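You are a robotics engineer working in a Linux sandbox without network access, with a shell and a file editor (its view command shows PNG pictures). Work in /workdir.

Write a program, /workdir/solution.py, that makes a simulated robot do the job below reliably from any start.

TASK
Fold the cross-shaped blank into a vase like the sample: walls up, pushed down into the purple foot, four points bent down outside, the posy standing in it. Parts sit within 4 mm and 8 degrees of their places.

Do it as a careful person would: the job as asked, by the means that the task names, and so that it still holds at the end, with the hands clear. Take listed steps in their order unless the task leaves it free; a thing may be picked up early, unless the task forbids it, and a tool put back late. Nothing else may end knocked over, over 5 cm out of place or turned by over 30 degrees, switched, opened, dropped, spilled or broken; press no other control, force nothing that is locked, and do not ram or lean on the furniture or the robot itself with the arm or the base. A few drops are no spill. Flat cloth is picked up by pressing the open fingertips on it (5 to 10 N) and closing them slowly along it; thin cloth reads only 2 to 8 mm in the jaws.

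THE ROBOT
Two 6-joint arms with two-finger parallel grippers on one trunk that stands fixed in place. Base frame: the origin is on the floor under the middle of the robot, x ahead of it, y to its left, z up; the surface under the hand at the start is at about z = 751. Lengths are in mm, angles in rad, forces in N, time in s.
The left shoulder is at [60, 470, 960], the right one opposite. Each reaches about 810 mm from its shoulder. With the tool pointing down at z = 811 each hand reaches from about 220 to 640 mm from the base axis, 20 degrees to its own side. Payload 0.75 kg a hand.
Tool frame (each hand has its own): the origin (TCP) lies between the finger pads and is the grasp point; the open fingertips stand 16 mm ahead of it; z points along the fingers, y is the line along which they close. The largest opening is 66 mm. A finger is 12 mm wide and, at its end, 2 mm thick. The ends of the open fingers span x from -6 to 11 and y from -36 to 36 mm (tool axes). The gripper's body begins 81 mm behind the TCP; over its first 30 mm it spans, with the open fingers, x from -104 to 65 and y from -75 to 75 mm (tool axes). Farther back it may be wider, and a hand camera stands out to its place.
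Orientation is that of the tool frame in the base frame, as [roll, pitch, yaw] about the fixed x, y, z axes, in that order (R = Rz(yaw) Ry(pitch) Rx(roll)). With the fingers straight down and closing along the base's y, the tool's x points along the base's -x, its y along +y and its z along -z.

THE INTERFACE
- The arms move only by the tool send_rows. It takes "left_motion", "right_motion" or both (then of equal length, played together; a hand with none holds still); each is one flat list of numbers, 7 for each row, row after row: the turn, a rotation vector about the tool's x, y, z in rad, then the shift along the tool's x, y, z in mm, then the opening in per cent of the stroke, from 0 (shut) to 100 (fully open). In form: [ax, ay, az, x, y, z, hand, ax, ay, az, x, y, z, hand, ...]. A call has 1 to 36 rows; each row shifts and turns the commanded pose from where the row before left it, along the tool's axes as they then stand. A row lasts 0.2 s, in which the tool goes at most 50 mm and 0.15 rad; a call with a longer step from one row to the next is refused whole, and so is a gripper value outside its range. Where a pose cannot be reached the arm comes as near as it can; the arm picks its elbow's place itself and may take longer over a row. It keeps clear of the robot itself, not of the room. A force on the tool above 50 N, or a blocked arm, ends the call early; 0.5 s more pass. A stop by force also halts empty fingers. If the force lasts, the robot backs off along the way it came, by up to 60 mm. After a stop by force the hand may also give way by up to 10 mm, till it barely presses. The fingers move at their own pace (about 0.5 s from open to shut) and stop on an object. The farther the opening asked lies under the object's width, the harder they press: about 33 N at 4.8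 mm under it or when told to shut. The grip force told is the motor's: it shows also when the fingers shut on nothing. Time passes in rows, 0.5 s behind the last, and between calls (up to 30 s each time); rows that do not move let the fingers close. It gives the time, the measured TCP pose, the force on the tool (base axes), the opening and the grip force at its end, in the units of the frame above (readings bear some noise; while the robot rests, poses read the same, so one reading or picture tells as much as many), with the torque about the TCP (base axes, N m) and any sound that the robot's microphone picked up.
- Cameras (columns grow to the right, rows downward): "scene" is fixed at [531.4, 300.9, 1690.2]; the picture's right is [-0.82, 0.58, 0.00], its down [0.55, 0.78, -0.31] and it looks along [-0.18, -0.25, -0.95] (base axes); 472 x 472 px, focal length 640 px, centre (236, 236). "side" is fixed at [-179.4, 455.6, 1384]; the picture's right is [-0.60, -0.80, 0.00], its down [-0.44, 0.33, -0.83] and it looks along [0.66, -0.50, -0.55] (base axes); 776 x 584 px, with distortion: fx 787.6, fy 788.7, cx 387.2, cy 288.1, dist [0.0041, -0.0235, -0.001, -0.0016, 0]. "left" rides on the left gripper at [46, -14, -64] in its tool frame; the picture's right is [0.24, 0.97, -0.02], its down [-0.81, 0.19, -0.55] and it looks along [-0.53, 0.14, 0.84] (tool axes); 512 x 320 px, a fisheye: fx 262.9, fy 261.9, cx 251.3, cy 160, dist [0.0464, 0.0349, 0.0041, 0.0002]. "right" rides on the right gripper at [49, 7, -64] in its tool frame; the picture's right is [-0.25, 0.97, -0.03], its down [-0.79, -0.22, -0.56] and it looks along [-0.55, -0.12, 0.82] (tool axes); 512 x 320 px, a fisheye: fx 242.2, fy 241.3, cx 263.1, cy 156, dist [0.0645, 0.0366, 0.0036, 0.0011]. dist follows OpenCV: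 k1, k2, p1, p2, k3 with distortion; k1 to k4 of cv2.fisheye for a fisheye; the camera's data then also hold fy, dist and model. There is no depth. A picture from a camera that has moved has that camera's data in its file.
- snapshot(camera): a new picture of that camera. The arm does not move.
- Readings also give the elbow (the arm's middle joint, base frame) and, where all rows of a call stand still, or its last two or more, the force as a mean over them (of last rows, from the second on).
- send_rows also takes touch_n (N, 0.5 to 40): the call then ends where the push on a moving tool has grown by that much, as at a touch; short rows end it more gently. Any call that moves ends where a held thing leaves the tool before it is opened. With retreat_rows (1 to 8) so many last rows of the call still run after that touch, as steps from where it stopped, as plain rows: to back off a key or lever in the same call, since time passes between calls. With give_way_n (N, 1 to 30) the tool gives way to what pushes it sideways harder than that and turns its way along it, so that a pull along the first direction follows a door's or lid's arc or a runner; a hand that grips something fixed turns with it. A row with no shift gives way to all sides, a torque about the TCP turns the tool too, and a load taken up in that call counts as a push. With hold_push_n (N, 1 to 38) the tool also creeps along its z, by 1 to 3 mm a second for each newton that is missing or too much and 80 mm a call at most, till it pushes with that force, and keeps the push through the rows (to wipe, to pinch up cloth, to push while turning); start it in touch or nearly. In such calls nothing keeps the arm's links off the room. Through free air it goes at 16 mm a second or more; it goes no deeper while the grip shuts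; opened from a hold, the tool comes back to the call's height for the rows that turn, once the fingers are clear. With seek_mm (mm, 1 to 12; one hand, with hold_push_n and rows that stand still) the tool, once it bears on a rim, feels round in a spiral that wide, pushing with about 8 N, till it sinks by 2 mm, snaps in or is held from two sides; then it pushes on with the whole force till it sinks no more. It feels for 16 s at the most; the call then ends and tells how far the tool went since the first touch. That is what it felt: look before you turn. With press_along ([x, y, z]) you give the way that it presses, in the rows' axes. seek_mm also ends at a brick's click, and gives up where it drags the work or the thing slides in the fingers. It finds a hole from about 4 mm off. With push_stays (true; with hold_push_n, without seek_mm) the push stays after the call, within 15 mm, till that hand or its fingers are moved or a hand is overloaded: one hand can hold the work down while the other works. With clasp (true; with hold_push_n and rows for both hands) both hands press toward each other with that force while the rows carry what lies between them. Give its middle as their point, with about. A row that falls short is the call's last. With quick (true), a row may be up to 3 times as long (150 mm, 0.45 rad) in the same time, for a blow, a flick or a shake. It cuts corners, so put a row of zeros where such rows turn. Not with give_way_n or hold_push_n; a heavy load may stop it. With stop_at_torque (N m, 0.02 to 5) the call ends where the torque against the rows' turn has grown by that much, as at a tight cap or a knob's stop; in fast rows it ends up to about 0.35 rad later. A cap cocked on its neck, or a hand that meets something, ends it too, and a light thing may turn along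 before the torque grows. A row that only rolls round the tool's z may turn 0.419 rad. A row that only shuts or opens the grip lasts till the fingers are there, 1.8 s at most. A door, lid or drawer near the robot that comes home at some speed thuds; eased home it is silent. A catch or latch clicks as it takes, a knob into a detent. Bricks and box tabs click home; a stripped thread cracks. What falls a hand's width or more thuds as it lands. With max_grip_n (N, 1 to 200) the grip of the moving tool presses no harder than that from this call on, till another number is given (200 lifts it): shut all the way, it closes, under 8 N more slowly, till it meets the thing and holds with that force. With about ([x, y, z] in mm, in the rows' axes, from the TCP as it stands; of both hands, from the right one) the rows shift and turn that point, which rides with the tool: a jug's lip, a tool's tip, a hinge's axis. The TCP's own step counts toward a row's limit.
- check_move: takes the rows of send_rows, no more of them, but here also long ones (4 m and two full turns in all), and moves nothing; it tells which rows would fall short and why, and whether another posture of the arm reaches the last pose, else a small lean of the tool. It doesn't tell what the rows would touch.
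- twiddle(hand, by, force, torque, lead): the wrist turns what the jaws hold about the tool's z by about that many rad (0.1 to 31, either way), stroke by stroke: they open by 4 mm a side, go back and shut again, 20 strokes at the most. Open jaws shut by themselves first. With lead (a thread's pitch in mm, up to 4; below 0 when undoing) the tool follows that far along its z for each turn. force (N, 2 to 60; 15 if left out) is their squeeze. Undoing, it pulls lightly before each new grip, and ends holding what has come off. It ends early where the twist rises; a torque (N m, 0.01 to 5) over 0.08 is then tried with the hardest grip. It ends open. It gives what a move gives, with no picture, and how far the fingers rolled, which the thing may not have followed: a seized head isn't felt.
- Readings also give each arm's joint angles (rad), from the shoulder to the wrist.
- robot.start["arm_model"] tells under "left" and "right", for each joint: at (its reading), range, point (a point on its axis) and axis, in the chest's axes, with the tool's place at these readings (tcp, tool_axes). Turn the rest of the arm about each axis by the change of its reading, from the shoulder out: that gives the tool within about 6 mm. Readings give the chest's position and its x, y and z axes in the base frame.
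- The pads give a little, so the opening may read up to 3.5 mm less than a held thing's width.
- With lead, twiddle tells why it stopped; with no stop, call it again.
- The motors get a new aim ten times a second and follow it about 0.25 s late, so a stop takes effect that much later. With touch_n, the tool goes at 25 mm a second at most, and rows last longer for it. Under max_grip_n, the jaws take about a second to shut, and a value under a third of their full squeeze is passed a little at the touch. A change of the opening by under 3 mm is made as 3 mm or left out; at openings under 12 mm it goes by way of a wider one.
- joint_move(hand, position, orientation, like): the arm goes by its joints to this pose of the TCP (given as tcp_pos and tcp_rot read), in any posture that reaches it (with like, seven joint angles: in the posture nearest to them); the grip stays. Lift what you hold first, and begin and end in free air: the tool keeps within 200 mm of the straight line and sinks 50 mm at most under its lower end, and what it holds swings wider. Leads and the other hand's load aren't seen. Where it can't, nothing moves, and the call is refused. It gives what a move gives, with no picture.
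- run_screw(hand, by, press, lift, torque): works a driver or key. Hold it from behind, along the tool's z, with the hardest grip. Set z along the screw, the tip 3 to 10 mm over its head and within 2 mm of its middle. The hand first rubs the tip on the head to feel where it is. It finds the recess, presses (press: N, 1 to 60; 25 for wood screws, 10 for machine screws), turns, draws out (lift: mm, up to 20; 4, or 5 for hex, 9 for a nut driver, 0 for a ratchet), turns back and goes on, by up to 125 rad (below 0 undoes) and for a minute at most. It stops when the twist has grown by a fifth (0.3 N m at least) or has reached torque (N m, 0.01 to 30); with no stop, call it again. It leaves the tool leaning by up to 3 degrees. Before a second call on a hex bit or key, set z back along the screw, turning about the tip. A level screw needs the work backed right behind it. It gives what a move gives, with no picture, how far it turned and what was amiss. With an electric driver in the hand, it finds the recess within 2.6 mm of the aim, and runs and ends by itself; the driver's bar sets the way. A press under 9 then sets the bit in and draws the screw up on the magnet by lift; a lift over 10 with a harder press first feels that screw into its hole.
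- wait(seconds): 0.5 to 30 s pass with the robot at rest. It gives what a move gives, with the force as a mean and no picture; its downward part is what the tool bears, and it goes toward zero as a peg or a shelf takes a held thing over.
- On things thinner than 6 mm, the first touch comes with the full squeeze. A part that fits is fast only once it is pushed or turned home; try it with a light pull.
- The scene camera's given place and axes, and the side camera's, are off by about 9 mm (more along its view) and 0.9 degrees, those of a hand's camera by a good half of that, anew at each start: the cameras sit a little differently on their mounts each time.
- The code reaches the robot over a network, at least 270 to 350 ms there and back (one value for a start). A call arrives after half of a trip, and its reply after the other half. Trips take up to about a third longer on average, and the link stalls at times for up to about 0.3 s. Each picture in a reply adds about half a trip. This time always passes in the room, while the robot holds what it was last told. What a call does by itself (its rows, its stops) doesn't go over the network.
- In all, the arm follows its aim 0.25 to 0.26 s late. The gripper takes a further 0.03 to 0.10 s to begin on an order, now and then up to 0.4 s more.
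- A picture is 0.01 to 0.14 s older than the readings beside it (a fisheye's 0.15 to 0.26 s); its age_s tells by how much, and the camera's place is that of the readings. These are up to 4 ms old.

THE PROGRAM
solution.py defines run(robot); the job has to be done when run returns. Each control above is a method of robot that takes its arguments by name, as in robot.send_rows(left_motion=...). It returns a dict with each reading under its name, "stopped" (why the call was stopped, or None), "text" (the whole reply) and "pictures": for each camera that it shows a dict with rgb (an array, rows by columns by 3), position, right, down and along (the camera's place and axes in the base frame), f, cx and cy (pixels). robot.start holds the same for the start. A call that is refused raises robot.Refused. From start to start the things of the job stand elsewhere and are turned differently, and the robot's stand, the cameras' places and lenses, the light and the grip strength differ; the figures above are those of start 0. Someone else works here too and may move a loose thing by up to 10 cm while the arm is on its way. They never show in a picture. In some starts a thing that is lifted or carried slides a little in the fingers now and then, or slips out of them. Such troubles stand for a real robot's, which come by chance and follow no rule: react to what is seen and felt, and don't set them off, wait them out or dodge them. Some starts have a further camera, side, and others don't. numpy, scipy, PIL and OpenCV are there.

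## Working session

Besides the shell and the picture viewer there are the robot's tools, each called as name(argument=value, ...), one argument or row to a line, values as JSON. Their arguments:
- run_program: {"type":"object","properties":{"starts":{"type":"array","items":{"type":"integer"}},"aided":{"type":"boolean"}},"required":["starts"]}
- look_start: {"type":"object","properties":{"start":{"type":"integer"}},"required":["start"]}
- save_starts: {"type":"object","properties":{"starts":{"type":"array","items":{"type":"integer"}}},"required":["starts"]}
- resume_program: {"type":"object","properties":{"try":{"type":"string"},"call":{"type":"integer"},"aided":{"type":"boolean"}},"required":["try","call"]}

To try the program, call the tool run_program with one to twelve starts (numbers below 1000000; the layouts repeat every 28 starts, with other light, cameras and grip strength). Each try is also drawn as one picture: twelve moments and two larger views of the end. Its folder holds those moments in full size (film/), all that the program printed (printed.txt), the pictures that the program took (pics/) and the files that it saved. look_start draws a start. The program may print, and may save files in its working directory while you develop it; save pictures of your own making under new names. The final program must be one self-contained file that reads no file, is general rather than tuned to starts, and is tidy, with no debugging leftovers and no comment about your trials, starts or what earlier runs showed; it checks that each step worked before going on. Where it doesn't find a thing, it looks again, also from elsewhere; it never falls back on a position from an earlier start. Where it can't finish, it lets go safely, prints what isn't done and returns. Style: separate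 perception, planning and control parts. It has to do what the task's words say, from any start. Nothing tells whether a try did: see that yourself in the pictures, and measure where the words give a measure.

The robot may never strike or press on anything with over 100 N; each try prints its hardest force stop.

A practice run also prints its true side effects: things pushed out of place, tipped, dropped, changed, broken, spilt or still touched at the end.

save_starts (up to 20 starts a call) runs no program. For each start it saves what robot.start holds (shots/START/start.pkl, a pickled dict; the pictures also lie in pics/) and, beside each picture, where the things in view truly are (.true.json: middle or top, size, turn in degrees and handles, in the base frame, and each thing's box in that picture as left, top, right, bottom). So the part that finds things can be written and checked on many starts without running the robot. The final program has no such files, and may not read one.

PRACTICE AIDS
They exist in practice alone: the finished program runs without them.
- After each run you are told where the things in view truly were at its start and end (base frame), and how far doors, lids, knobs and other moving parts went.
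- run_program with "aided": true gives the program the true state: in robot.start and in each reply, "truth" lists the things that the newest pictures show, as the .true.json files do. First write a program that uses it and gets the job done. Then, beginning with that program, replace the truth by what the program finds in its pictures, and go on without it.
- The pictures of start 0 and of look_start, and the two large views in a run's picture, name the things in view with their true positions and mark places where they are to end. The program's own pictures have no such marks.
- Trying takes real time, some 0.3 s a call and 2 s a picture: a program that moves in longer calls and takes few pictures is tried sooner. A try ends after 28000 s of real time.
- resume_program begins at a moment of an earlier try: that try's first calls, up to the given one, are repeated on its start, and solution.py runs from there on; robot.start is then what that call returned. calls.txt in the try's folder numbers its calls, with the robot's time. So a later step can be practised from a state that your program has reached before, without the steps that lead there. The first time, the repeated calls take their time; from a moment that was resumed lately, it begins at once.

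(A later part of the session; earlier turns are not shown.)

run_program(
  starts=[3,6,8,11,16,20],
  aided=true,
)

```text
start 3: the program ran to its end; ended at 308 s after 155 calls; force stops 0; side effects: none; picture: runs/026_start3/film.png
truly, at the start (base frame, mm): purple vase foot middle [432.0, -56.0, 767.0], turned -73.0 degrees; blossom vase blank middle [366.0, 97.0, 779.0], turned -101.0 degrees; paper posy middle [321.0, -115.0, 834.0], turned -176.0 degrees; blossom vase blank left wall middle [378.0, 158.0, 779.0], turned to -0.2 degrees (shut 90.0, open 0.0); blossom vase blank left point middle [387.0, 206.0, 778.0], turned to -0.0 degrees (shut -122.0, open 0.0); blossom vase blank back wall middle [428.0, 85.0, 779.0], turned to -0.1 degrees (shut 90.0, open 0.0); blossom vase blank front wall middle [304.0, 109.0, 779.0], turned to -0.1 degrees (shut 90.0, open 0.0); blossom vase blank back point middle [475.0, 75.0, 779.0], turned to -0.0 degrees (shut -122.0, open 0.0); blossom vase blank right wall middle [354.0, 35.0, 779.0], turned to -0.2 degrees (shut 90.0, open 0.0); blossom vase blank front point middle [257.0, 118.0, 779.0], turned to -0.0 degrees (shut -122.0, open 0.0); blossom vase blank right point middle [345.0, -12.0, 778.0], turned to -0.0 degrees (shut -122.0, open 0.0); crumpled green paper ball middle [542.0, 159.0, 754.0], turned -103.0 degrees; folding board middle [356.0, -53.0, 759.0], turned -93.0 degrees; sample vase middle [396.0, -300.0, 846.0], turned -93.0 degrees; cotton swab middle [650.0, 21.0, 783.0], turned -72.0 degrees; cotton swab middle [651.0, 26.0, 778.0], turned -97.0 degrees
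truly, at the end (base frame, mm): 
truly, parts that move: blossom vase blank left wall turns from 90 (shut) to 0 (open) degrees: -0.2 at the start, -0.5 to -0.2 on the way, -0.2 at the end; blossom vase blank left point turns from -122 (shut) to 0 (open) degrees: -0 at the start, -0 to 0.1 on the way, 0.1 at the end; blossom vase blank back wall turns from 90 (shut) to 0 (open) degrees: -0.1 at the start, -0.1 to -0.1 on the way, -0.1 at the end; blossom vase blank front wall turns from 90 (shut) to 0 (open) degrees: -0.1 at the start, -0.2 to -0.1 on the way, -0.2 at the end; blossom vase blank back point turns from -122 (shut) to 0 (open) degrees: -0 at the start, -0 to -0 on the way, -0 at the end; blossom vase blank right wall turns from 90 (shut) to 0 (open) degrees: -0.2 at the start, -0.2 to 0.7 on the way, 0.6 at the end; blossom vase blank front point turns from -122 (shut) to 0 (open) degrees: -0 at the start, -0 to -0 on the way, -0 at the end; blossom vase blank right point turns from -122 (shut) to 0 (open) degrees: -0 at the start, -0 to -0 on the way, 0 at the end
Setback: the wall is not well in the fingers.
Setback: neither arm has a free way to the blank.
Setback: neither arm has a free way to the blank.
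Setback: neither arm has a free way to the blank.
Setback: neither arm has a free way to the blank.
Setback: neither arm has a free way to the blank.
Setback: neither arm has a free way to the blank.
Setback: neither arm has a free way to the blank.
Setback: neither arm has a free way to the blank.
Setback: neither arm has a free way to the blank.
Setback: neither arm has a free way to the blank.
Setback: neither arm has a free way to the blank.
Setback: neither arm has a free way to the blank.
Setback: neither arm has a free way to the blank.
Not done: walls up; blank set in the foot; blank pushed down; four points bent down; posy standing in the vase.

start 6: the program ran to its end; ended at 951 s after 361 calls; force stops 0; side effects: none; picture: runs/026_start6/film.png
truly, at the start (base frame, mm): purple vase foot middle [326.0, -40.0, 775.0], turned 44.0 degrees; blossom vase blank middle [331.0, 143.0, 787.0], turned -85.0 degrees; paper posy middle [284.0, -140.0, 843.0], turned 105.0 degrees; sample vase middle [374.0, -256.0, 854.0], turned -91.0 degrees; blossom vase blank right wall middle [336.0, 81.0, 787.0], turned to -0.2 degrees (shut 90.0, open 0.0); blossom vase blank back wall middle [393.0, 149.0, 787.0], turned to -0.1 degrees (shut 90.0, open 0.0); blossom vase blank front wall middle [268.0, 138.0, 787.0], turned to -0.1 degrees (shut 90.0, open 0.0); blossom vase blank right point middle [340.0, 33.0, 787.0], turned to -0.0 degrees (shut -122.0, open 0.0); blossom vase blank left wall middle [325.0, 206.0, 787.0], turned to -0.2 degrees (shut 90.0, open 0.0); blossom vase blank back point middle [441.0, 153.0, 787.0], turned to -0.0 degrees (shut -122.0, open 0.0); blossom vase blank front point middle [220.0, 134.0, 787.0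], turned to -0.0 degrees (shut -122.0, open 0.0); blossom vase blank left point middle [321.0, 254.0, 787.0], turned to -0.0 degrees (shut -122.0, open 0.0); folding board middle [325.0, -10.0, 768.0], turned -91.0 degrees; crumpled green paper ball middle [511.0, 173.0, 761.0], turned -88.0 degrees; lilac blossom paper middle [599.0, -93.0, 750.0], its own corners [[639.0, -21.0, 749.0], [630.0, -170.0, 749.0], [630.0, -170.0, 749.0], [639.0, -21.0, 749.0]], 51% lying open; bone folder middle [506.0, -395.0, 752.0], turned 2.0 degrees
truly, at the end (base frame, mm): purple vase foot middle [271.0, -49.0, 775.0], turned 65.0 degrees; blossom vase blank middle [271.0, -49.0, 761.0], turned -25.0 degrees; paper posy middle [278.0, -46.0, 848.0], turned 101.0 degrees; sample vase middle [374.0, -256.0, 854.0], turned -91.0 degrees; wooden plaque middle [486.0, -505.0, 751.0], turned -131.0 degrees; bone folder middle [506.0, -395.0, 752.0], turned 2.0 degrees; wooden plaque middle [434.0, -673.0, 751.0], turned -118.0 degrees; red origami paper middle [571.0, 369.0, 749.0], its own corners [[496.0, 444.0, 749.0], [497.0, 294.0, 752.0], [647.0, 295.0, 749.0], [645.0, 445.0, 752.0]], 100% lying open
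truly, parts that move: blossom vase blank right wall turns from 90 (shut) to 0 (open) degrees: -0.2 at the start, -0.3 to 104.4 on the way, 89.8 at the end; blossom vase blank back wall turns from 90 (shut) to 0 (open) degrees: -0.1 at the start, -0.2 to 105.5 on the way, 89.1 at the end; blossom vase blank front wall turns from 90 (shut) to 0 (open) degrees: -0.1 at the start, -0.3 to 103 on the way, 88.1 at the end; blossom vase blank right point turns from -122 (shut) to 0 (open) degrees: -0 at the start, -178 to -0 on the way, -107.5 at the end; blossom vase blank left wall turns from 90 (shut) to 0 (open) degrees: -0.2 at the start, -0.8 to 106.2 on the way, 87.5 at the end; blossom vase blank back point turns from -122 (shut) to 0 (open) degrees: -0 at the start, -178 to -0 on the way, -107.4 at the end; blossom vase blank front point turns from -122 (shut) to 0 (open) degrees: -0 at the start, -178 to -0 on the way, -107.4 at the end; blossom vase blank left point turns from -122 (shut) to 0 (open) degrees: -0 at the start, -178 to -0 on the way, -107.5 at the end
The vase is finished.

start 8: the program ran to its end; ended at 981 s after 388 calls; force stops 0; side effects: none; picture: runs/026_start8/film.png
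truly, at the start (base frame, mm): purple vase foot middle [480.0, -32.0, 774.0], turned 43.0 degrees; blossom vase blank middle [408.0, 168.0, 786.0], turned -82.0 degrees; paper posy middle [344.0, -146.0, 841.0], turned -139.0 degrees; blossom vase blank front wall middle [345.0, 160.0, 786.0], turned to -0.1 degrees (shut 90.0, open 0.0); blossom vase blank left wall middle [399.0, 231.0, 786.0], turned to -0.2 degrees (shut 90.0, open 0.0); blossom vase blank front point middle [298.0, 153.0, 786.0], turned to -0.0 degrees (shut -122.0, open 0.0); blossom vase blank right wall middle [416.0, 106.0, 786.0], turned to -0.2 degrees (shut 90.0, open 0.0); blossom vase blank back wall middle [470.0, 177.0, 786.0], turned to -0.1 degrees (shut 90.0, open 0.0); blossom vase blank left point middle [393.0, 278.0, 785.0], turned to -0.0 degrees (shut -122.0, open 0.0); sample vase middle [426.0, -232.0, 853.0], turned -94.0 degrees; blossom vase blank right point middle [423.0, 58.0, 785.0], turned to -0.0 degrees (shut -122.0, open 0.0); blossom vase blank back point middle [518.0, 183.0, 786.0], turned to -0.0 degrees (shut -122.0, open 0.0); folding board middle [392.0, 16.0, 766.0], turned -94.0 degrees; crumpled green paper ball middle [585.0, 256.0, 761.0], turned -106.0 degrees; bone folder middle [524.0, -373.0, 750.0], turned -33.0 degrees; yellow paper flower middle [706.0, 127.0, 797.0], turned -136.0 degrees
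truly, at the end (base frame, mm): purple vase foot middle [326.0, -18.0, 774.0], turned 28.0 degrees; blossom vase blank middle [327.0, -17.0, 760.0], turned -152.0 degrees; paper posy middle [323.0, -13.0, 846.0], turned -140.0 degrees; wooden plaque middle [487.0, -497.0, 749.0], turned -69.0 degrees; sample vase middle [426.0, -235.0, 853.0], turned -94.0 degrees; wooden plaque middle [468.0, -630.0, 749.0], turned -100.0 degrees; bone folder middle [524.0, -373.0, 750.0], turned -33.0 degrees
truly, parts that move: blossom vase blank front wall turns from 90 (shut) to 0 (open) degrees: -0.1 at the start, -0.7 to 104.1 on the way, 90 at the end; blossom vase blank left wall turns from 90 (shut) to 0 (open) degrees: -0.2 at the start, -1.2 to 105 on the way, 89.9 at the end; blossom vase blank front point turns from -122 (shut) to 0 (open) degrees: -0 at the start, -178 to -0 on the way, -107.4 at the end; blossom vase blank right wall turns from 90 (shut) to 0 (open) degrees: -0.2 at the start, -1.1 to 103.4 on the way, 87.4 at the end; blossom vase blank back wall turns from 90 (shut) to 0 (open) degrees: -0.1 at the start, -0.6 to 104.3 on the way, 87.3 at the end; blossom vase blank left point turns from -122 (shut) to 0 (open) degrees: -0 at the start, -178 to -0 on the way, -107.5 at the end; blossom vase blank right point turns from -122 (shut) to 0 (open) degrees: -0 at the start, -178 to -0 on the way, -107.5 at the end; blossom vase blank back point turns from -122 (shut) to 0 (open) degrees: -0 at the start, -178 to -0 on the way, -107.4 at the end
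The vase is finished.

start 11: the program ran to its end; ended at 1108 s after 425 calls; force stops 0; side effects: none; picture: runs/026_start11/film.png
truly, at the start (base frame, mm): purple vase foot middle [320.0, -106.0, 767.0], turned 174.0 degrees; blossom vase blank middle [373.0, 82.0, 779.0], turned 68.0 degrees; paper posy middle [466.0, -74.0, 835.0], turned 123.0 degrees; blossom vase blank back wall middle [314.0, 105.0, 779.0], turned to -0.1 degrees (shut 90.0, open 0.0); blossom vase blank left wall middle [349.0, 23.0, 779.0], turned to -0.2 degrees (shut 90.0, open 0.0); blossom vase blank back point middle [270.0, 124.0, 779.0], turned to -0.0 degrees (shut -122.0, open 0.0); blossom vase blank right wall middle [397.0, 140.0, 779.0], turned to -0.1 degrees (shut 90.0, open 0.0); blossom vase blank front wall middle [431.0, 58.0, 779.0], turned to -0.1 degrees (shut 90.0, open 0.0); blossom vase blank left point middle [330.0, -21.0, 779.0], turned to -0.0 degrees (shut -122.0, open 0.0); blossom vase blank right point middle [415.0, 184.0, 779.0], turned to -0.0 degrees (shut -122.0, open 0.0); blossom vase blank front point middle [475.0, 39.0, 779.0], turned to -0.0 degrees (shut -122.0, open 0.0); folding board middle [377.0, -63.0, 760.0], turned -88.0 degrees; sample vase middle [437.0, -306.0, 846.0], turned -88.0 degrees; crumpled green paper ball middle [537.0, 203.0, 753.0], turned -77.0 degrees; red paper vase middle [647.0, 82.0, 761.0], turned -123.0 degrees; lilac blossom paper middle [639.0, -74.0, 742.0], its own corners [[674.0, 2.0, 741.0], [677.0, -148.0, 741.0], [677.0, -148.0, 741.0], [673.0, 2.0, 741.0]], 51% lying open
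truly, at the end (base frame, mm): purple vase foot middle [313.0, -111.0, 767.0], turned 174.0 degrees; blossom vase blank middle [313.0, -112.0, 753.0], turned -6.0 degrees; paper posy middle [317.0, -114.0, 840.0], turned 85.0 degrees; sample vase middle [437.0, -306.0, 846.0], turned -88.0 degrees; blossom vase blank front point middle [309.0, -149.0, 825.0], turned to -107.4 degrees (shut -122.0, open 0.0); blossom vase blank front wall middle [310.0, -138.0, 790.0], turned to 89.9 degrees (shut 90.0, open 0.0); blossom vase blank right point middle [352.0, -116.0, 824.0], turned to -107.6 degrees (shut -122.0, open 0.0); blossom vase blank left point middle [275.0, -107.0, 824.0], turned to -107.5 degrees (shut -122.0, open 0.0); wooden plaque middle [575.0, -529.0, 743.0], turned -93.0 degrees
truly, parts that move: blossom vase blank back wall turns from 90 (shut) to 0 (open) degrees: -0.1 at the start, -0.4 to 102.7 on the way, 87.4 at the end; blossom vase blank left wall turns from 90 (shut) to 0 (open) degrees: -0.2 at the start, -1.1 to 102.4 on the way, 89.1 at the end; blossom vase blank back point turns from -122 (shut) to 0 (open) degrees: -0 at the start, -178 to -0 on the way, -107.4 at the end; blossom vase blank right wall turns from 90 (shut) to 0 (open) degrees: -0.1 at the start, -1.1 to 101.6 on the way, 88.2 at the end; blossom vase blank front wall turns from 90 (shut) to 0 (open) degrees: -0.1 at the start, -0.7 to 105.9 on the way, 89.9 at the end; blossom vase blank left point turns from -122 (shut) to 0 (open) degrees: -0 at the start, -178 to -0 on the way, -107.5 at the end; blossom vase blank right point turns from -122 (shut) to 0 (open) degrees: -0 at the start, -178 to -0 on the way, -107.6 at the end; blossom vase blank front point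 turns from -122 (shut) to 0 (open) degrees: -0 at the start, -178 to -0 on the way, -107.4 at the end
The vase is finished.

start 16: the program ran to its end; ended at 937 s after 464 calls; force stops 0; side effects: none; picture: runs/026_start16/film.png
truly, at the start (base frame, mm): purple vase foot middle [398.0, -156.0, 780.0], turned -13.0 degrees; blossom vase blank middle [348.0, 3.0, 792.0], turned -99.0 degrees; paper posy middle [277.0, -101.0, 847.0], turned 79.0 degrees; blossom vase blank left wall middle [358.0, 65.0, 792.0], turned to -0.2 degrees (shut 90.0, open 0.0); blossom vase blank front wall middle [286.0, 13.0, 792.0], turned to -0.1 degrees (shut 90.0, open 0.0); blossom vase blank back wall middle [410.0, -7.0, 792.0], turned to -0.1 degrees (shut 90.0, open 0.0); blossom vase blank right wall middle [338.0, -59.0, 792.0], turned to -0.2 degrees (shut 90.0, open 0.0); blossom vase blank left point middle [366.0, 113.0, 792.0], turned to -0.0 degrees (shut -122.0, open 0.0); blossom vase blank front point middle [238.0, 21.0, 792.0], turned to -0.0 degrees (shut -122.0, open 0.0); blossom vase blank back point middle [458.0, -15.0, 792.0], turned to -0.0 degrees (shut -122.0, open 0.0); blossom vase blank right point middle [330.0, -107.0, 792.0], turned to -0.0 degrees (shut -122.0, open 0.0); sample vase middle [339.0, -395.0, 859.0], turned -98.0 degrees; folding board middle [324.0, -145.0, 772.0], turned -98.0 degrees; crumpled green paper ball middle [522.0, 70.0, 767.0], turned -49.0 degrees; cotton swab middle [621.0, -56.0, 793.0], turned -112.0 degrees; cotton swab middle [624.0, -56.0, 793.0], turned 6.0 degrees
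truly, at the end (base frame, mm): purple vase foot middle [384.0, -178.0, 780.0], turned -3.0 degrees; blossom vase blank middle [348.0, 3.0, 792.0], turned -86.0 degrees; paper posy middle [248.0, -261.0, 847.0], turned 81.0 degrees; sample vase middle [339.0, -395.0, 859.0], turned -98.0 degrees; wooden plaque middle [431.0, -621.0, 755.0], turned -72.0 degrees; bone folder middle [550.0, -459.0, 757.0], turned -44.0 degrees; blossom vase blank left point middle [342.0, 84.0, 857.0], turned to -0.0 degrees (shut -122.0, open 0.0); wooden plaque middle [427.0, -753.0, 755.0], turned -121.0 degrees; eraser middle [568.0, -627.0, 759.0], turned -58.0 degrees
truly, parts that move: blossom vase blank left wall turns from 90 (shut) to 0 (open) degrees: -0.2 at the start, -0.5 to 106.2 on the way, 49.3 at the end; blossom vase blank front wall turns from 90 (shut) to 0 (open) degrees: -0.1 at the start, -0.2 to 0.3 on the way, -0.1 at the end; blossom vase blank back wall turns from 90 (shut) to 0 (open) degrees: -0.1 at the start, -0.2 to -0 on the way, -0.2 at the end; blossom vase blank right wall turns from 90 (shut) to 0 (open) degrees: -0.2 at the start, -0.8 to 0.6 on the way, -0.8 at the end; blossom vase blank left point turns from -122 (shut) to 0 (open) degrees: -0 at the start, -0 to -0 on the way, -0 at the end; blossom vase blank front point turns from -122 (shut) to 0 (open) degrees: -0 at the start, -0 to -0 on the way, -0 at the end; blossom vase blank back point turns from -122 (shut) to 0 (open) degrees: -0 at the start, -0 to -0 on the way, -0 at the end; blossom vase blank right point turns from -122 (shut) to 0 (open) degrees: -0 at the start, -0 to -0 on the way, 0 at the end
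Not done: walls up; blank set in the foot; blank pushed down; four points bent down; posy standing in the vase.

start 20: the program ran to its end; ended at 1299 s after 402 calls; force stops 0; side effects: vase blank right is still touched; vase blank left is still touched; picture: runs/026_start20/film.png
truly, at the start (base frame, mm): purple vase foot middle [445.0, 176.0, 781.0], turned -159.0 degrees; blossom vase blank middle [341.0, 290.0, 793.0], turned -69.0 degrees; paper posy middle [331.0, -18.0, 849.0], turned -62.0 degrees; sample vase middle [433.0, -98.0, 860.0], turned -84.0 degrees; folding board middle [355.0, 140.0, 774.0], turned -84.0 degrees; blossom vase blank right point middle [380.0, 187.0, 793.0], turned to -0.0 degrees (shut -122.0, open 0.0); blossom vase blank back point middle [445.0, 330.0, 793.0], turned to -0.0 degrees (shut -122.0, open 0.0); blossom vase blank back wall middle [400.0, 313.0, 793.0], turned to -0.1 degrees (shut 90.0, open 0.0); blossom vase blank left wall middle [319.0, 349.0, 793.0], turned to -0.2 degrees (shut 90.0, open 0.0); blossom vase blank left point middle [301.0, 394.0, 793.0], turned to -0.0 degrees (shut -122.0, open 0.0); blossom vase blank right wall middle [363.0, 231.0, 793.0], turned to -0.2 degrees (shut 90.0, open 0.0); blossom vase blank front point middle [237.0, 251.0, 793.0], turned to -0.0 degrees (shut -122.0, open 0.0); crumpled green paper ball middle [488.0, 444.0, 767.0], turned -34.0 degrees; blossom vase blank front wall middle [282.0, 268.0, 793.0], turned to -0.1 degrees (shut 90.0, open 0.0); beige paper flower middle [681.0, 322.0, 812.0], turned -47.0 degrees; red origami paper middle [526.0, 565.0, 755.0], its own corners [[439.0, 626.0, 755.0], [465.0, 478.0, 758.0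], [613.0, 504.0, 755.0], [587.0, 651.0, 758.0]], 100% lying open
truly, at the end (base frame, mm): purple vase foot middle [295.0, 458.0, 1053.0], turned 89.0 degrees; blossom vase blank middle [295.0, 457.0, 1043.0], turned -91.0 degrees; paper posy middle [331.0, -18.0, 849.0], turned -62.0 degrees; blossom vase blank left wall middle [296.0, 488.0, 1080.0], turned to 81.0 degrees (shut 90.0, open 0.0); blossom vase blank back wall middle [322.0, 455.0, 1079.0], turned to 89.3 degrees (shut 90.0, open 0.0); blossom vase blank front wall middle [268.0, 456.0, 1080.0], turned to 87.7 degrees (shut 90.0, open 0.0); blossom vase blank right wall middle [296.0, 432.0, 1079.0], turned to 94.1 degrees (shut 90.0, open 0.0); blossom vase blank back point middle [324.0, 454.0, 1127.0], turned to -5.4 degrees (shut -122.0, open 0.0); blossom vase blank right point middle [296.0, 431.0, 1127.0], turned to -18.7 degrees (shut -122.0, open 0.0); blossom vase blank front point middle [263.0, 455.0, 1127.0], turned to -22.7 degrees (shut -122.0, open 0.0); blossom vase blank left point middle [297.0, 497.0, 1127.0], turned to -20.8 degrees (shut -122.0, open 0.0); crumpled green paper ball middle [488.0, 444.0, 767.0], turned -34.0 degrees; red origami paper middle [526.0, 565.0, 755.0], its own corners [[439.0, 626.0, 755.0], [465.0, 478.0, 758.0], [613.0, 504.0, 755.0], [587.0, 651.0, 758.0]], 100% lying open; wooden plaque middle [528.0, -333.0, 757.0], turned -41.0 degrees; wooden plaque middle [584.0, -512.0, 757.0], turned -46.0 degrees; folding board middle [355.0, 140.0, 774.0], turned -84.0 degrees
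truly, parts that move: blossom vase blank right point turns from -122 (shut) to 0 (open) degrees: -0 at the start, -41.1 to -0 on the way, -18.7 at the end; blossom vase blank back point turns from -122 (shut) to 0 (open) degrees: -0 at the start, -5.6 to -0 on the way, -5.4 at the end; blossom vase blank back wall turns from 90 (shut) to 0 (open) degrees: -0.1 at the start, -0.1 to 108.2 on the way, 89.3 at the end; blossom vase blank left wall turns from 90 (shut) to 0 (open) degrees: -0.2 at the start, -1 to 109.1 on the way, 81 at the end; blossom vase blank left point turns from -122 (shut) to 0 (open) degrees: -0 at the start, -37.4 to -0 on the way, -20.8 at the end; blossom vase blank right wall turns from 90 (shut) to 0 (open) degrees: -0.2 at the start, -0.6 to 109.1 on the way, 94.1 at the end; blossom vase blank front point turns from -122 (shut) to 0 (open) degrees: -0 at the start, -27.3 to -0 on the way, -22.7 at the end; blossom vase blank front wall turns from 90 (shut) to 0 (open) degrees: -0.1 at the start, -0.4 to 109.1 on the way, 87.7 at the end
Setback: the foot was not found.
Setback: the blank was not found.
Setback: the blank was not found.
Setback: the blank was not found.
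Setback: the blank was not found.
Not done: walls up; blank set in the foot; blank pushed down; four points bent down; posy standing in the vase.
```

```bash
cd /workdir && ls && wc -l src/* && cat src/00_head* src/10_arm*
```

```text
build.py
caltest.py
dev
ed.py
fitb.py
fs.py
geo.py
jumps.py
k1.py
k2.py
last.py
lib.py
m1.py
m2.py
mkres.py
nn.sh
notes.sh
par.sh
pics
pk.py
runs
shots
sim.py
solution.py
src
src_old
src_v1
start0
t.py
t2.py
t3.py
t4.py
t5.py
t6.py
tools.py
tr.py
v
  157 src/00_head.py
  111 src/10_arm.py
  267 src/20_vision.py
  294 src/30_shapes.py
  259 src/35_find.py
  197 src/40_control.py
  206 src/50_plan.py
  308 src/55_motions.py
  189 src/60_skills.py
  159 src/70_job.py
 2147 total
"""Fold a cross-shaped card blank into a vase in its purple foot and stand the posy in it.

Parts: geometry, arm model, perception, control, planning, and the job's steps.
Lengths are in mm and angles in rad; a pose is a pair (position, rotation matrix).
"""
import contextlib
import itertools
from collections import namedtuple

import cv2
import numpy as np
from scipy.spatial import ConvexHull

# ======================================================================================
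# Geometry
# ======================================================================================

DEG = np.pi / 180
QUARTER = np.pi / 2
UP = np.array([0.0, 0.0, 1.0])
ORIGIN = (np.zeros(3), np.eye(3))


class Setback(Exception):
    """A step did not work out."""


def rot_x(a):
    c, s = np.cos(a), np.sin(a)
    return np.array([[1, 0, 0], [0, c, -s], [0, s, c]])


def rot_y(a):
    c, s = np.cos(a), np.sin(a)
    return np.array([[c, 0, s], [0, 1, 0], [-s, 0, c]])


def rot_z(a):
    c, s = np.cos(a), np.sin(a)
    return np.array([[c, -s, 0], [s, c, 0], [0, 0, 1]])


def turn(vector):
    """Rotation matrix of a rotation vector."""
    return cv2.Rodrigues(np.array(vector, float))[0]


def turn_vector(rot):
    """Rotation vector of a rotation matrix."""
    skew = np.array([rot[2, 1] - rot[1, 2], rot[0, 2] - rot[2, 0], rot[1, 0] - rot[0, 1]]) / 2
    sine, cosine = np.linalg.norm(skew), (np.trace(rot) - 1) / 2
    if sine < 1e-7:
        return skew if cosine > 0 else cv2.Rodrigues(np.array(rot))[0].ravel()
    return skew * np.arctan2(sine, cosine) / sine


def length(v):
    return np.linalg.norm(v, axis=-1)


def apart(a, b):
    """Level distance between points."""
    return length((a - b)[..., :2])


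def unit(v):
    v = np.asarray(v, float)
    return v / np.maximum(length(v), 1e-9)[..., None]


def heading(angle):
    """Level unit vector at a bearing."""
    return np.array([np.cos(angle), np.sin(angle), 0.0])


def bearing(v):
    return np.arctan2(v[1], v[0])


def wrap(angle, period=2 * np.pi):
    return (angle + period / 2) % period - period / 2


def ramp(value, zero, one):
    """0 at `zero`, 1 at `one`, straight between and level beyond."""
    return np.clip((value - zero) / (one - zero), 0, 1)


def place(pose, points):
    return np.asarray(points, float) @ pose[1].T + pose[0]


def unplace(pose, points):
    return (np.asarray(points, float) - pose[0]) @ pose[1]


def compose(a, b):
    return a[0] + a[1] @ b[0], a[1] @ b[1]


def invert(pose):
    return -pose[0] @ pose[1], pose[1].T


def nudged(pose, change):
    """The pose shifted and turned along its own axes by six small numbers."""
    return compose(pose, (change[:3], turn(change[3:])))


def blend(a, b, share):
    return a[0] + share * (b[0] - a[0]), a[1] @ turn(share * turn_vector(a[1].T @ b[1]))


def shifted(pose, shift):
    return pose[0] + shift, pose[1]


def backed(pose, distance):
    """A tool pose drawn back along its fingers."""
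    return shifted(pose, -distance * pose[1][:, 2])


def pose_distance(a, b, lever=200.0):
    return max(length(a[0] - b[0]), lever * length(turn_vector(a[1].T @ b[1])))


def in_between(steps, spacing):
    """(pose, opening) steps, filled in so that none is longer than `spacing`."""
    filled = [steps[0]]
    for (a, gap_a), (b, gap_b) in zip(steps, steps[1:]):
        for share in np.linspace(0, 1, int(pose_distance(a, b) / spacing) + 2)[1:]:
            filled.append((blend(a, b, share), gap_a + share * (gap_b - gap_a)))
    return filled


def tool_axes(pointing, closing):
    """Tool rotation with the fingers along `pointing` that close along `closing`."""
    z = unit(pointing)
    x = unit(np.cross(closing, z))
    return np.column_stack([x, np.cross(z, x), z])


def grid(*ranges):
    """All combinations of the given coordinates, one to a row."""
    return np.stack(np.meshgrid(*ranges, indexing="ij"), -1).reshape(-1, len(ranges)).astype(float)


def ring(radius, height, count=24):
    angles = np.arange(count) * 2 * np.pi / count
    return np.column_stack([radius * np.cos(angles), radius * np.sin(angles), np.full(count, height)])


def four_ways(points):
    """Points together with their copies at each quarter turn about the vertical."""
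    return np.concatenate([np.asarray(points, float) @ rot_z(k * QUARTER).T for k in range(4)])


# ======================================================================================
# Arm model
# ======================================================================================

SIDES = ("left", "right")
SHOULDER = {"left": np.array([60.0, 470.0, 960.0]), "right": np.array([60.0, -470.0, 960.0])}
JOINT_SIGNS = {"left": np.array([-1, 1, 1, -1, 1, -1]), "right": np.ones(6)}
JOINT_MIN = np.array([-1.35, -0.5, 0.62, -2.9, -1.72, -2.9])
JOINT_MAX = np.array([1.35, 1.14, 2.95, 2.9, 2.1, 2.9])
UPPER_ARM, UPPER_ARM_SKEW, FOREARM, HAND = 305.85, 0.196, 300.0, 199.8
FLANGE = np.array([[0.0, 0.0, 1.0], [0.0, 1.0, 0.0], [-1.0, 0.0, 0.0]])
STIFFNESS = np.array([43.0, 265.0, 227.0, 78.0, 37.0, 10.4]) * 1000
FULL_GAP = 66.0


def arm_links(side, q):
    """Elbow, wrist and tool rotation at the joint angles q."""
    base = rot_z(q[0])
    lean = q[1] + UPPER_ARM_SKEW
    elbow = SHOULDER[side] + base @ [UPPER_ARM * np.sin(lean), 0, UPPER_ARM * np.cos(lean)]
    forearm = base @ rot_y(q[1] + q[2] - QUARTER)
    rot = forearm @ rot_x(q[3]) @ rot_y(q[4]) @ rot_x(q[5]) @ FLANGE
    return elbow, elbow + FOREARM * forearm[:, 0], rot


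def tool_pose(side, q):
    _, wrist, rot = arm_links(side, q)
    return wrist + HAND * rot[:, 2], rot


def within_reach(side, pose):
    """A tool pose, drawn so far toward the shoulder that the elbow stays bent."""
    wrist = backed(pose, HAND)[0] - SHOULDER[side]
    return shifted(pose, -unit(wrist) * max(length(wrist) - (UPPER_ARM + FOREARM - 6), 0))


def both_postures(side, pose):
    """Joint angles of a tool pose, with the wrist bent one way and the other."""
    wrist = backed(pose, HAND)[0] - SHOULDER[side]
    span = np.clip(length(wrist), 50, UPPER_ARM + FOREARM - 0.01)
    at_shoulder = np.arccos((UPPER_ARM**2 + span**2 - FOREARM**2) / (2 * UPPER_ARM * span))
    at_elbow = np.arccos((UPPER_ARM**2 + FOREARM**2 - span**2) / (2 * UPPER_ARM * FOREARM))
    arm = [bearing(wrist),
           np.arctan2(length(wrist[:2]), wrist[2]) - at_shoulder - UPPER_ARM_SKEW,
           np.pi - at_elbow + UPPER_ARM_SKEW]
    m = (rot_z(arm[0]) @ rot_y(arm[1] + arm[2] - QUARTER)).T @ pose[1] @ FLANGE.T
    bend = np.arccos(np.clip(m[0, 0], -1, 1))
    return [np.array(arm + [np.arctan2(s * m[1, 0], -s * m[2, 0]), s * bend,
                            np.arctan2(s * m[0, 1], s * m[0, 2])]) for s in (1, -1)]


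def joint_angles(side, pose, near=None):
    """Joint angles of a tool pose (of the two wrist postures the one nearer to `near`)."""
    postures = both_postures(side, pose)
    if near is None:
        return min(postures, key=lambda q: abs(q[3]))
    postures = [near + wrap(q - near) for q in postures]
    return min(postures, key=lambda q: length(q - near))


def joint_give(side, q, force):
    """How far the joints' commands must lead for the tool to push with a force."""
    position = tool_pose(side, q)[0]
    levers = np.array([tool_pose(side, q + step)[0] - position for step in 1e-4 * np.eye(6)]) * 1e4
    return levers @ force / STIFFNESS


def joint_room(q):
    """Distance of a posture from the nearest joint limit; negative where it is out of reach."""
    return min((q - JOINT_MIN).min(), (JOINT_MAX - q).min())


# Cross-sections of one finger in the tool's axes: z, x from, x to, y from, y to (y from its pad).
FINGER_CUTS = np.array([[15.3, -1.15, 8.6, 0, 2.1], [-42, -21.8, 20.1, 5.8, 27],
                        [-48, -23, 22, 5.8, 36], [-60, -23, 22, 5.8, 39], [-81, -23, 22, 5.8, 34]])
FINGERTIP = np.array([3.7, 0.0, 15.5])


def finger_cut(cut, gap, sign, count=2):
    z, x0, x1, y0, y1 = cut
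    return grid(np.linspace(x0, x1, count), sign * (gap / 2 + np.linspace(y0, y1, count)), [z])


def shell(low, high, step=16):
    """Points on the faces of a box."""
    points = grid(*(np.linspace(a, b, int((b - a) / step) + 2) for a, b in zip(low, high)))
    return points[((points == low) | (points == high)).any(1)]


HAND_BODY = np.concatenate([shell([-33, -75, -105], [33, 75, -81]),
                            shell([36, -28, -81], [65, 28, -52]),
                            shell([-104, -25, -160], [-33, 25, -92], 22),
                            shell([-45, -35, -215], [40, 35, -105], 28)])
FINGER = np.concatenate([finger_cut(cut, 0, 1, 3)
                         for cut in [*np.linspace(*FINGER_CUTS[:2], 6), *FINGER_CUTS[2:]]])


def hand_points(gap):
    """Points on the hand, in the tool's axes."""
    finger = FINGER + [0, gap / 2, 0]
    return np.concatenate([HAND_BODY, finger, finger * [1, -1, 1]])


def link_points(side, q):
    """Points on the upper arm and the forearm."""
    elbow, wrist, _ = arm_links(side, q)
    links = [np.linspace(a, b, 10)[:, None] + ring(36, 0, 6) @ tool_axes(b - a, heading(q[0] + QUARTER)).T
             for a, b in ((SHOULDER[side], elbow), (elbow, wrist))]
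    return np.reshape(links, (-1, 3))
```

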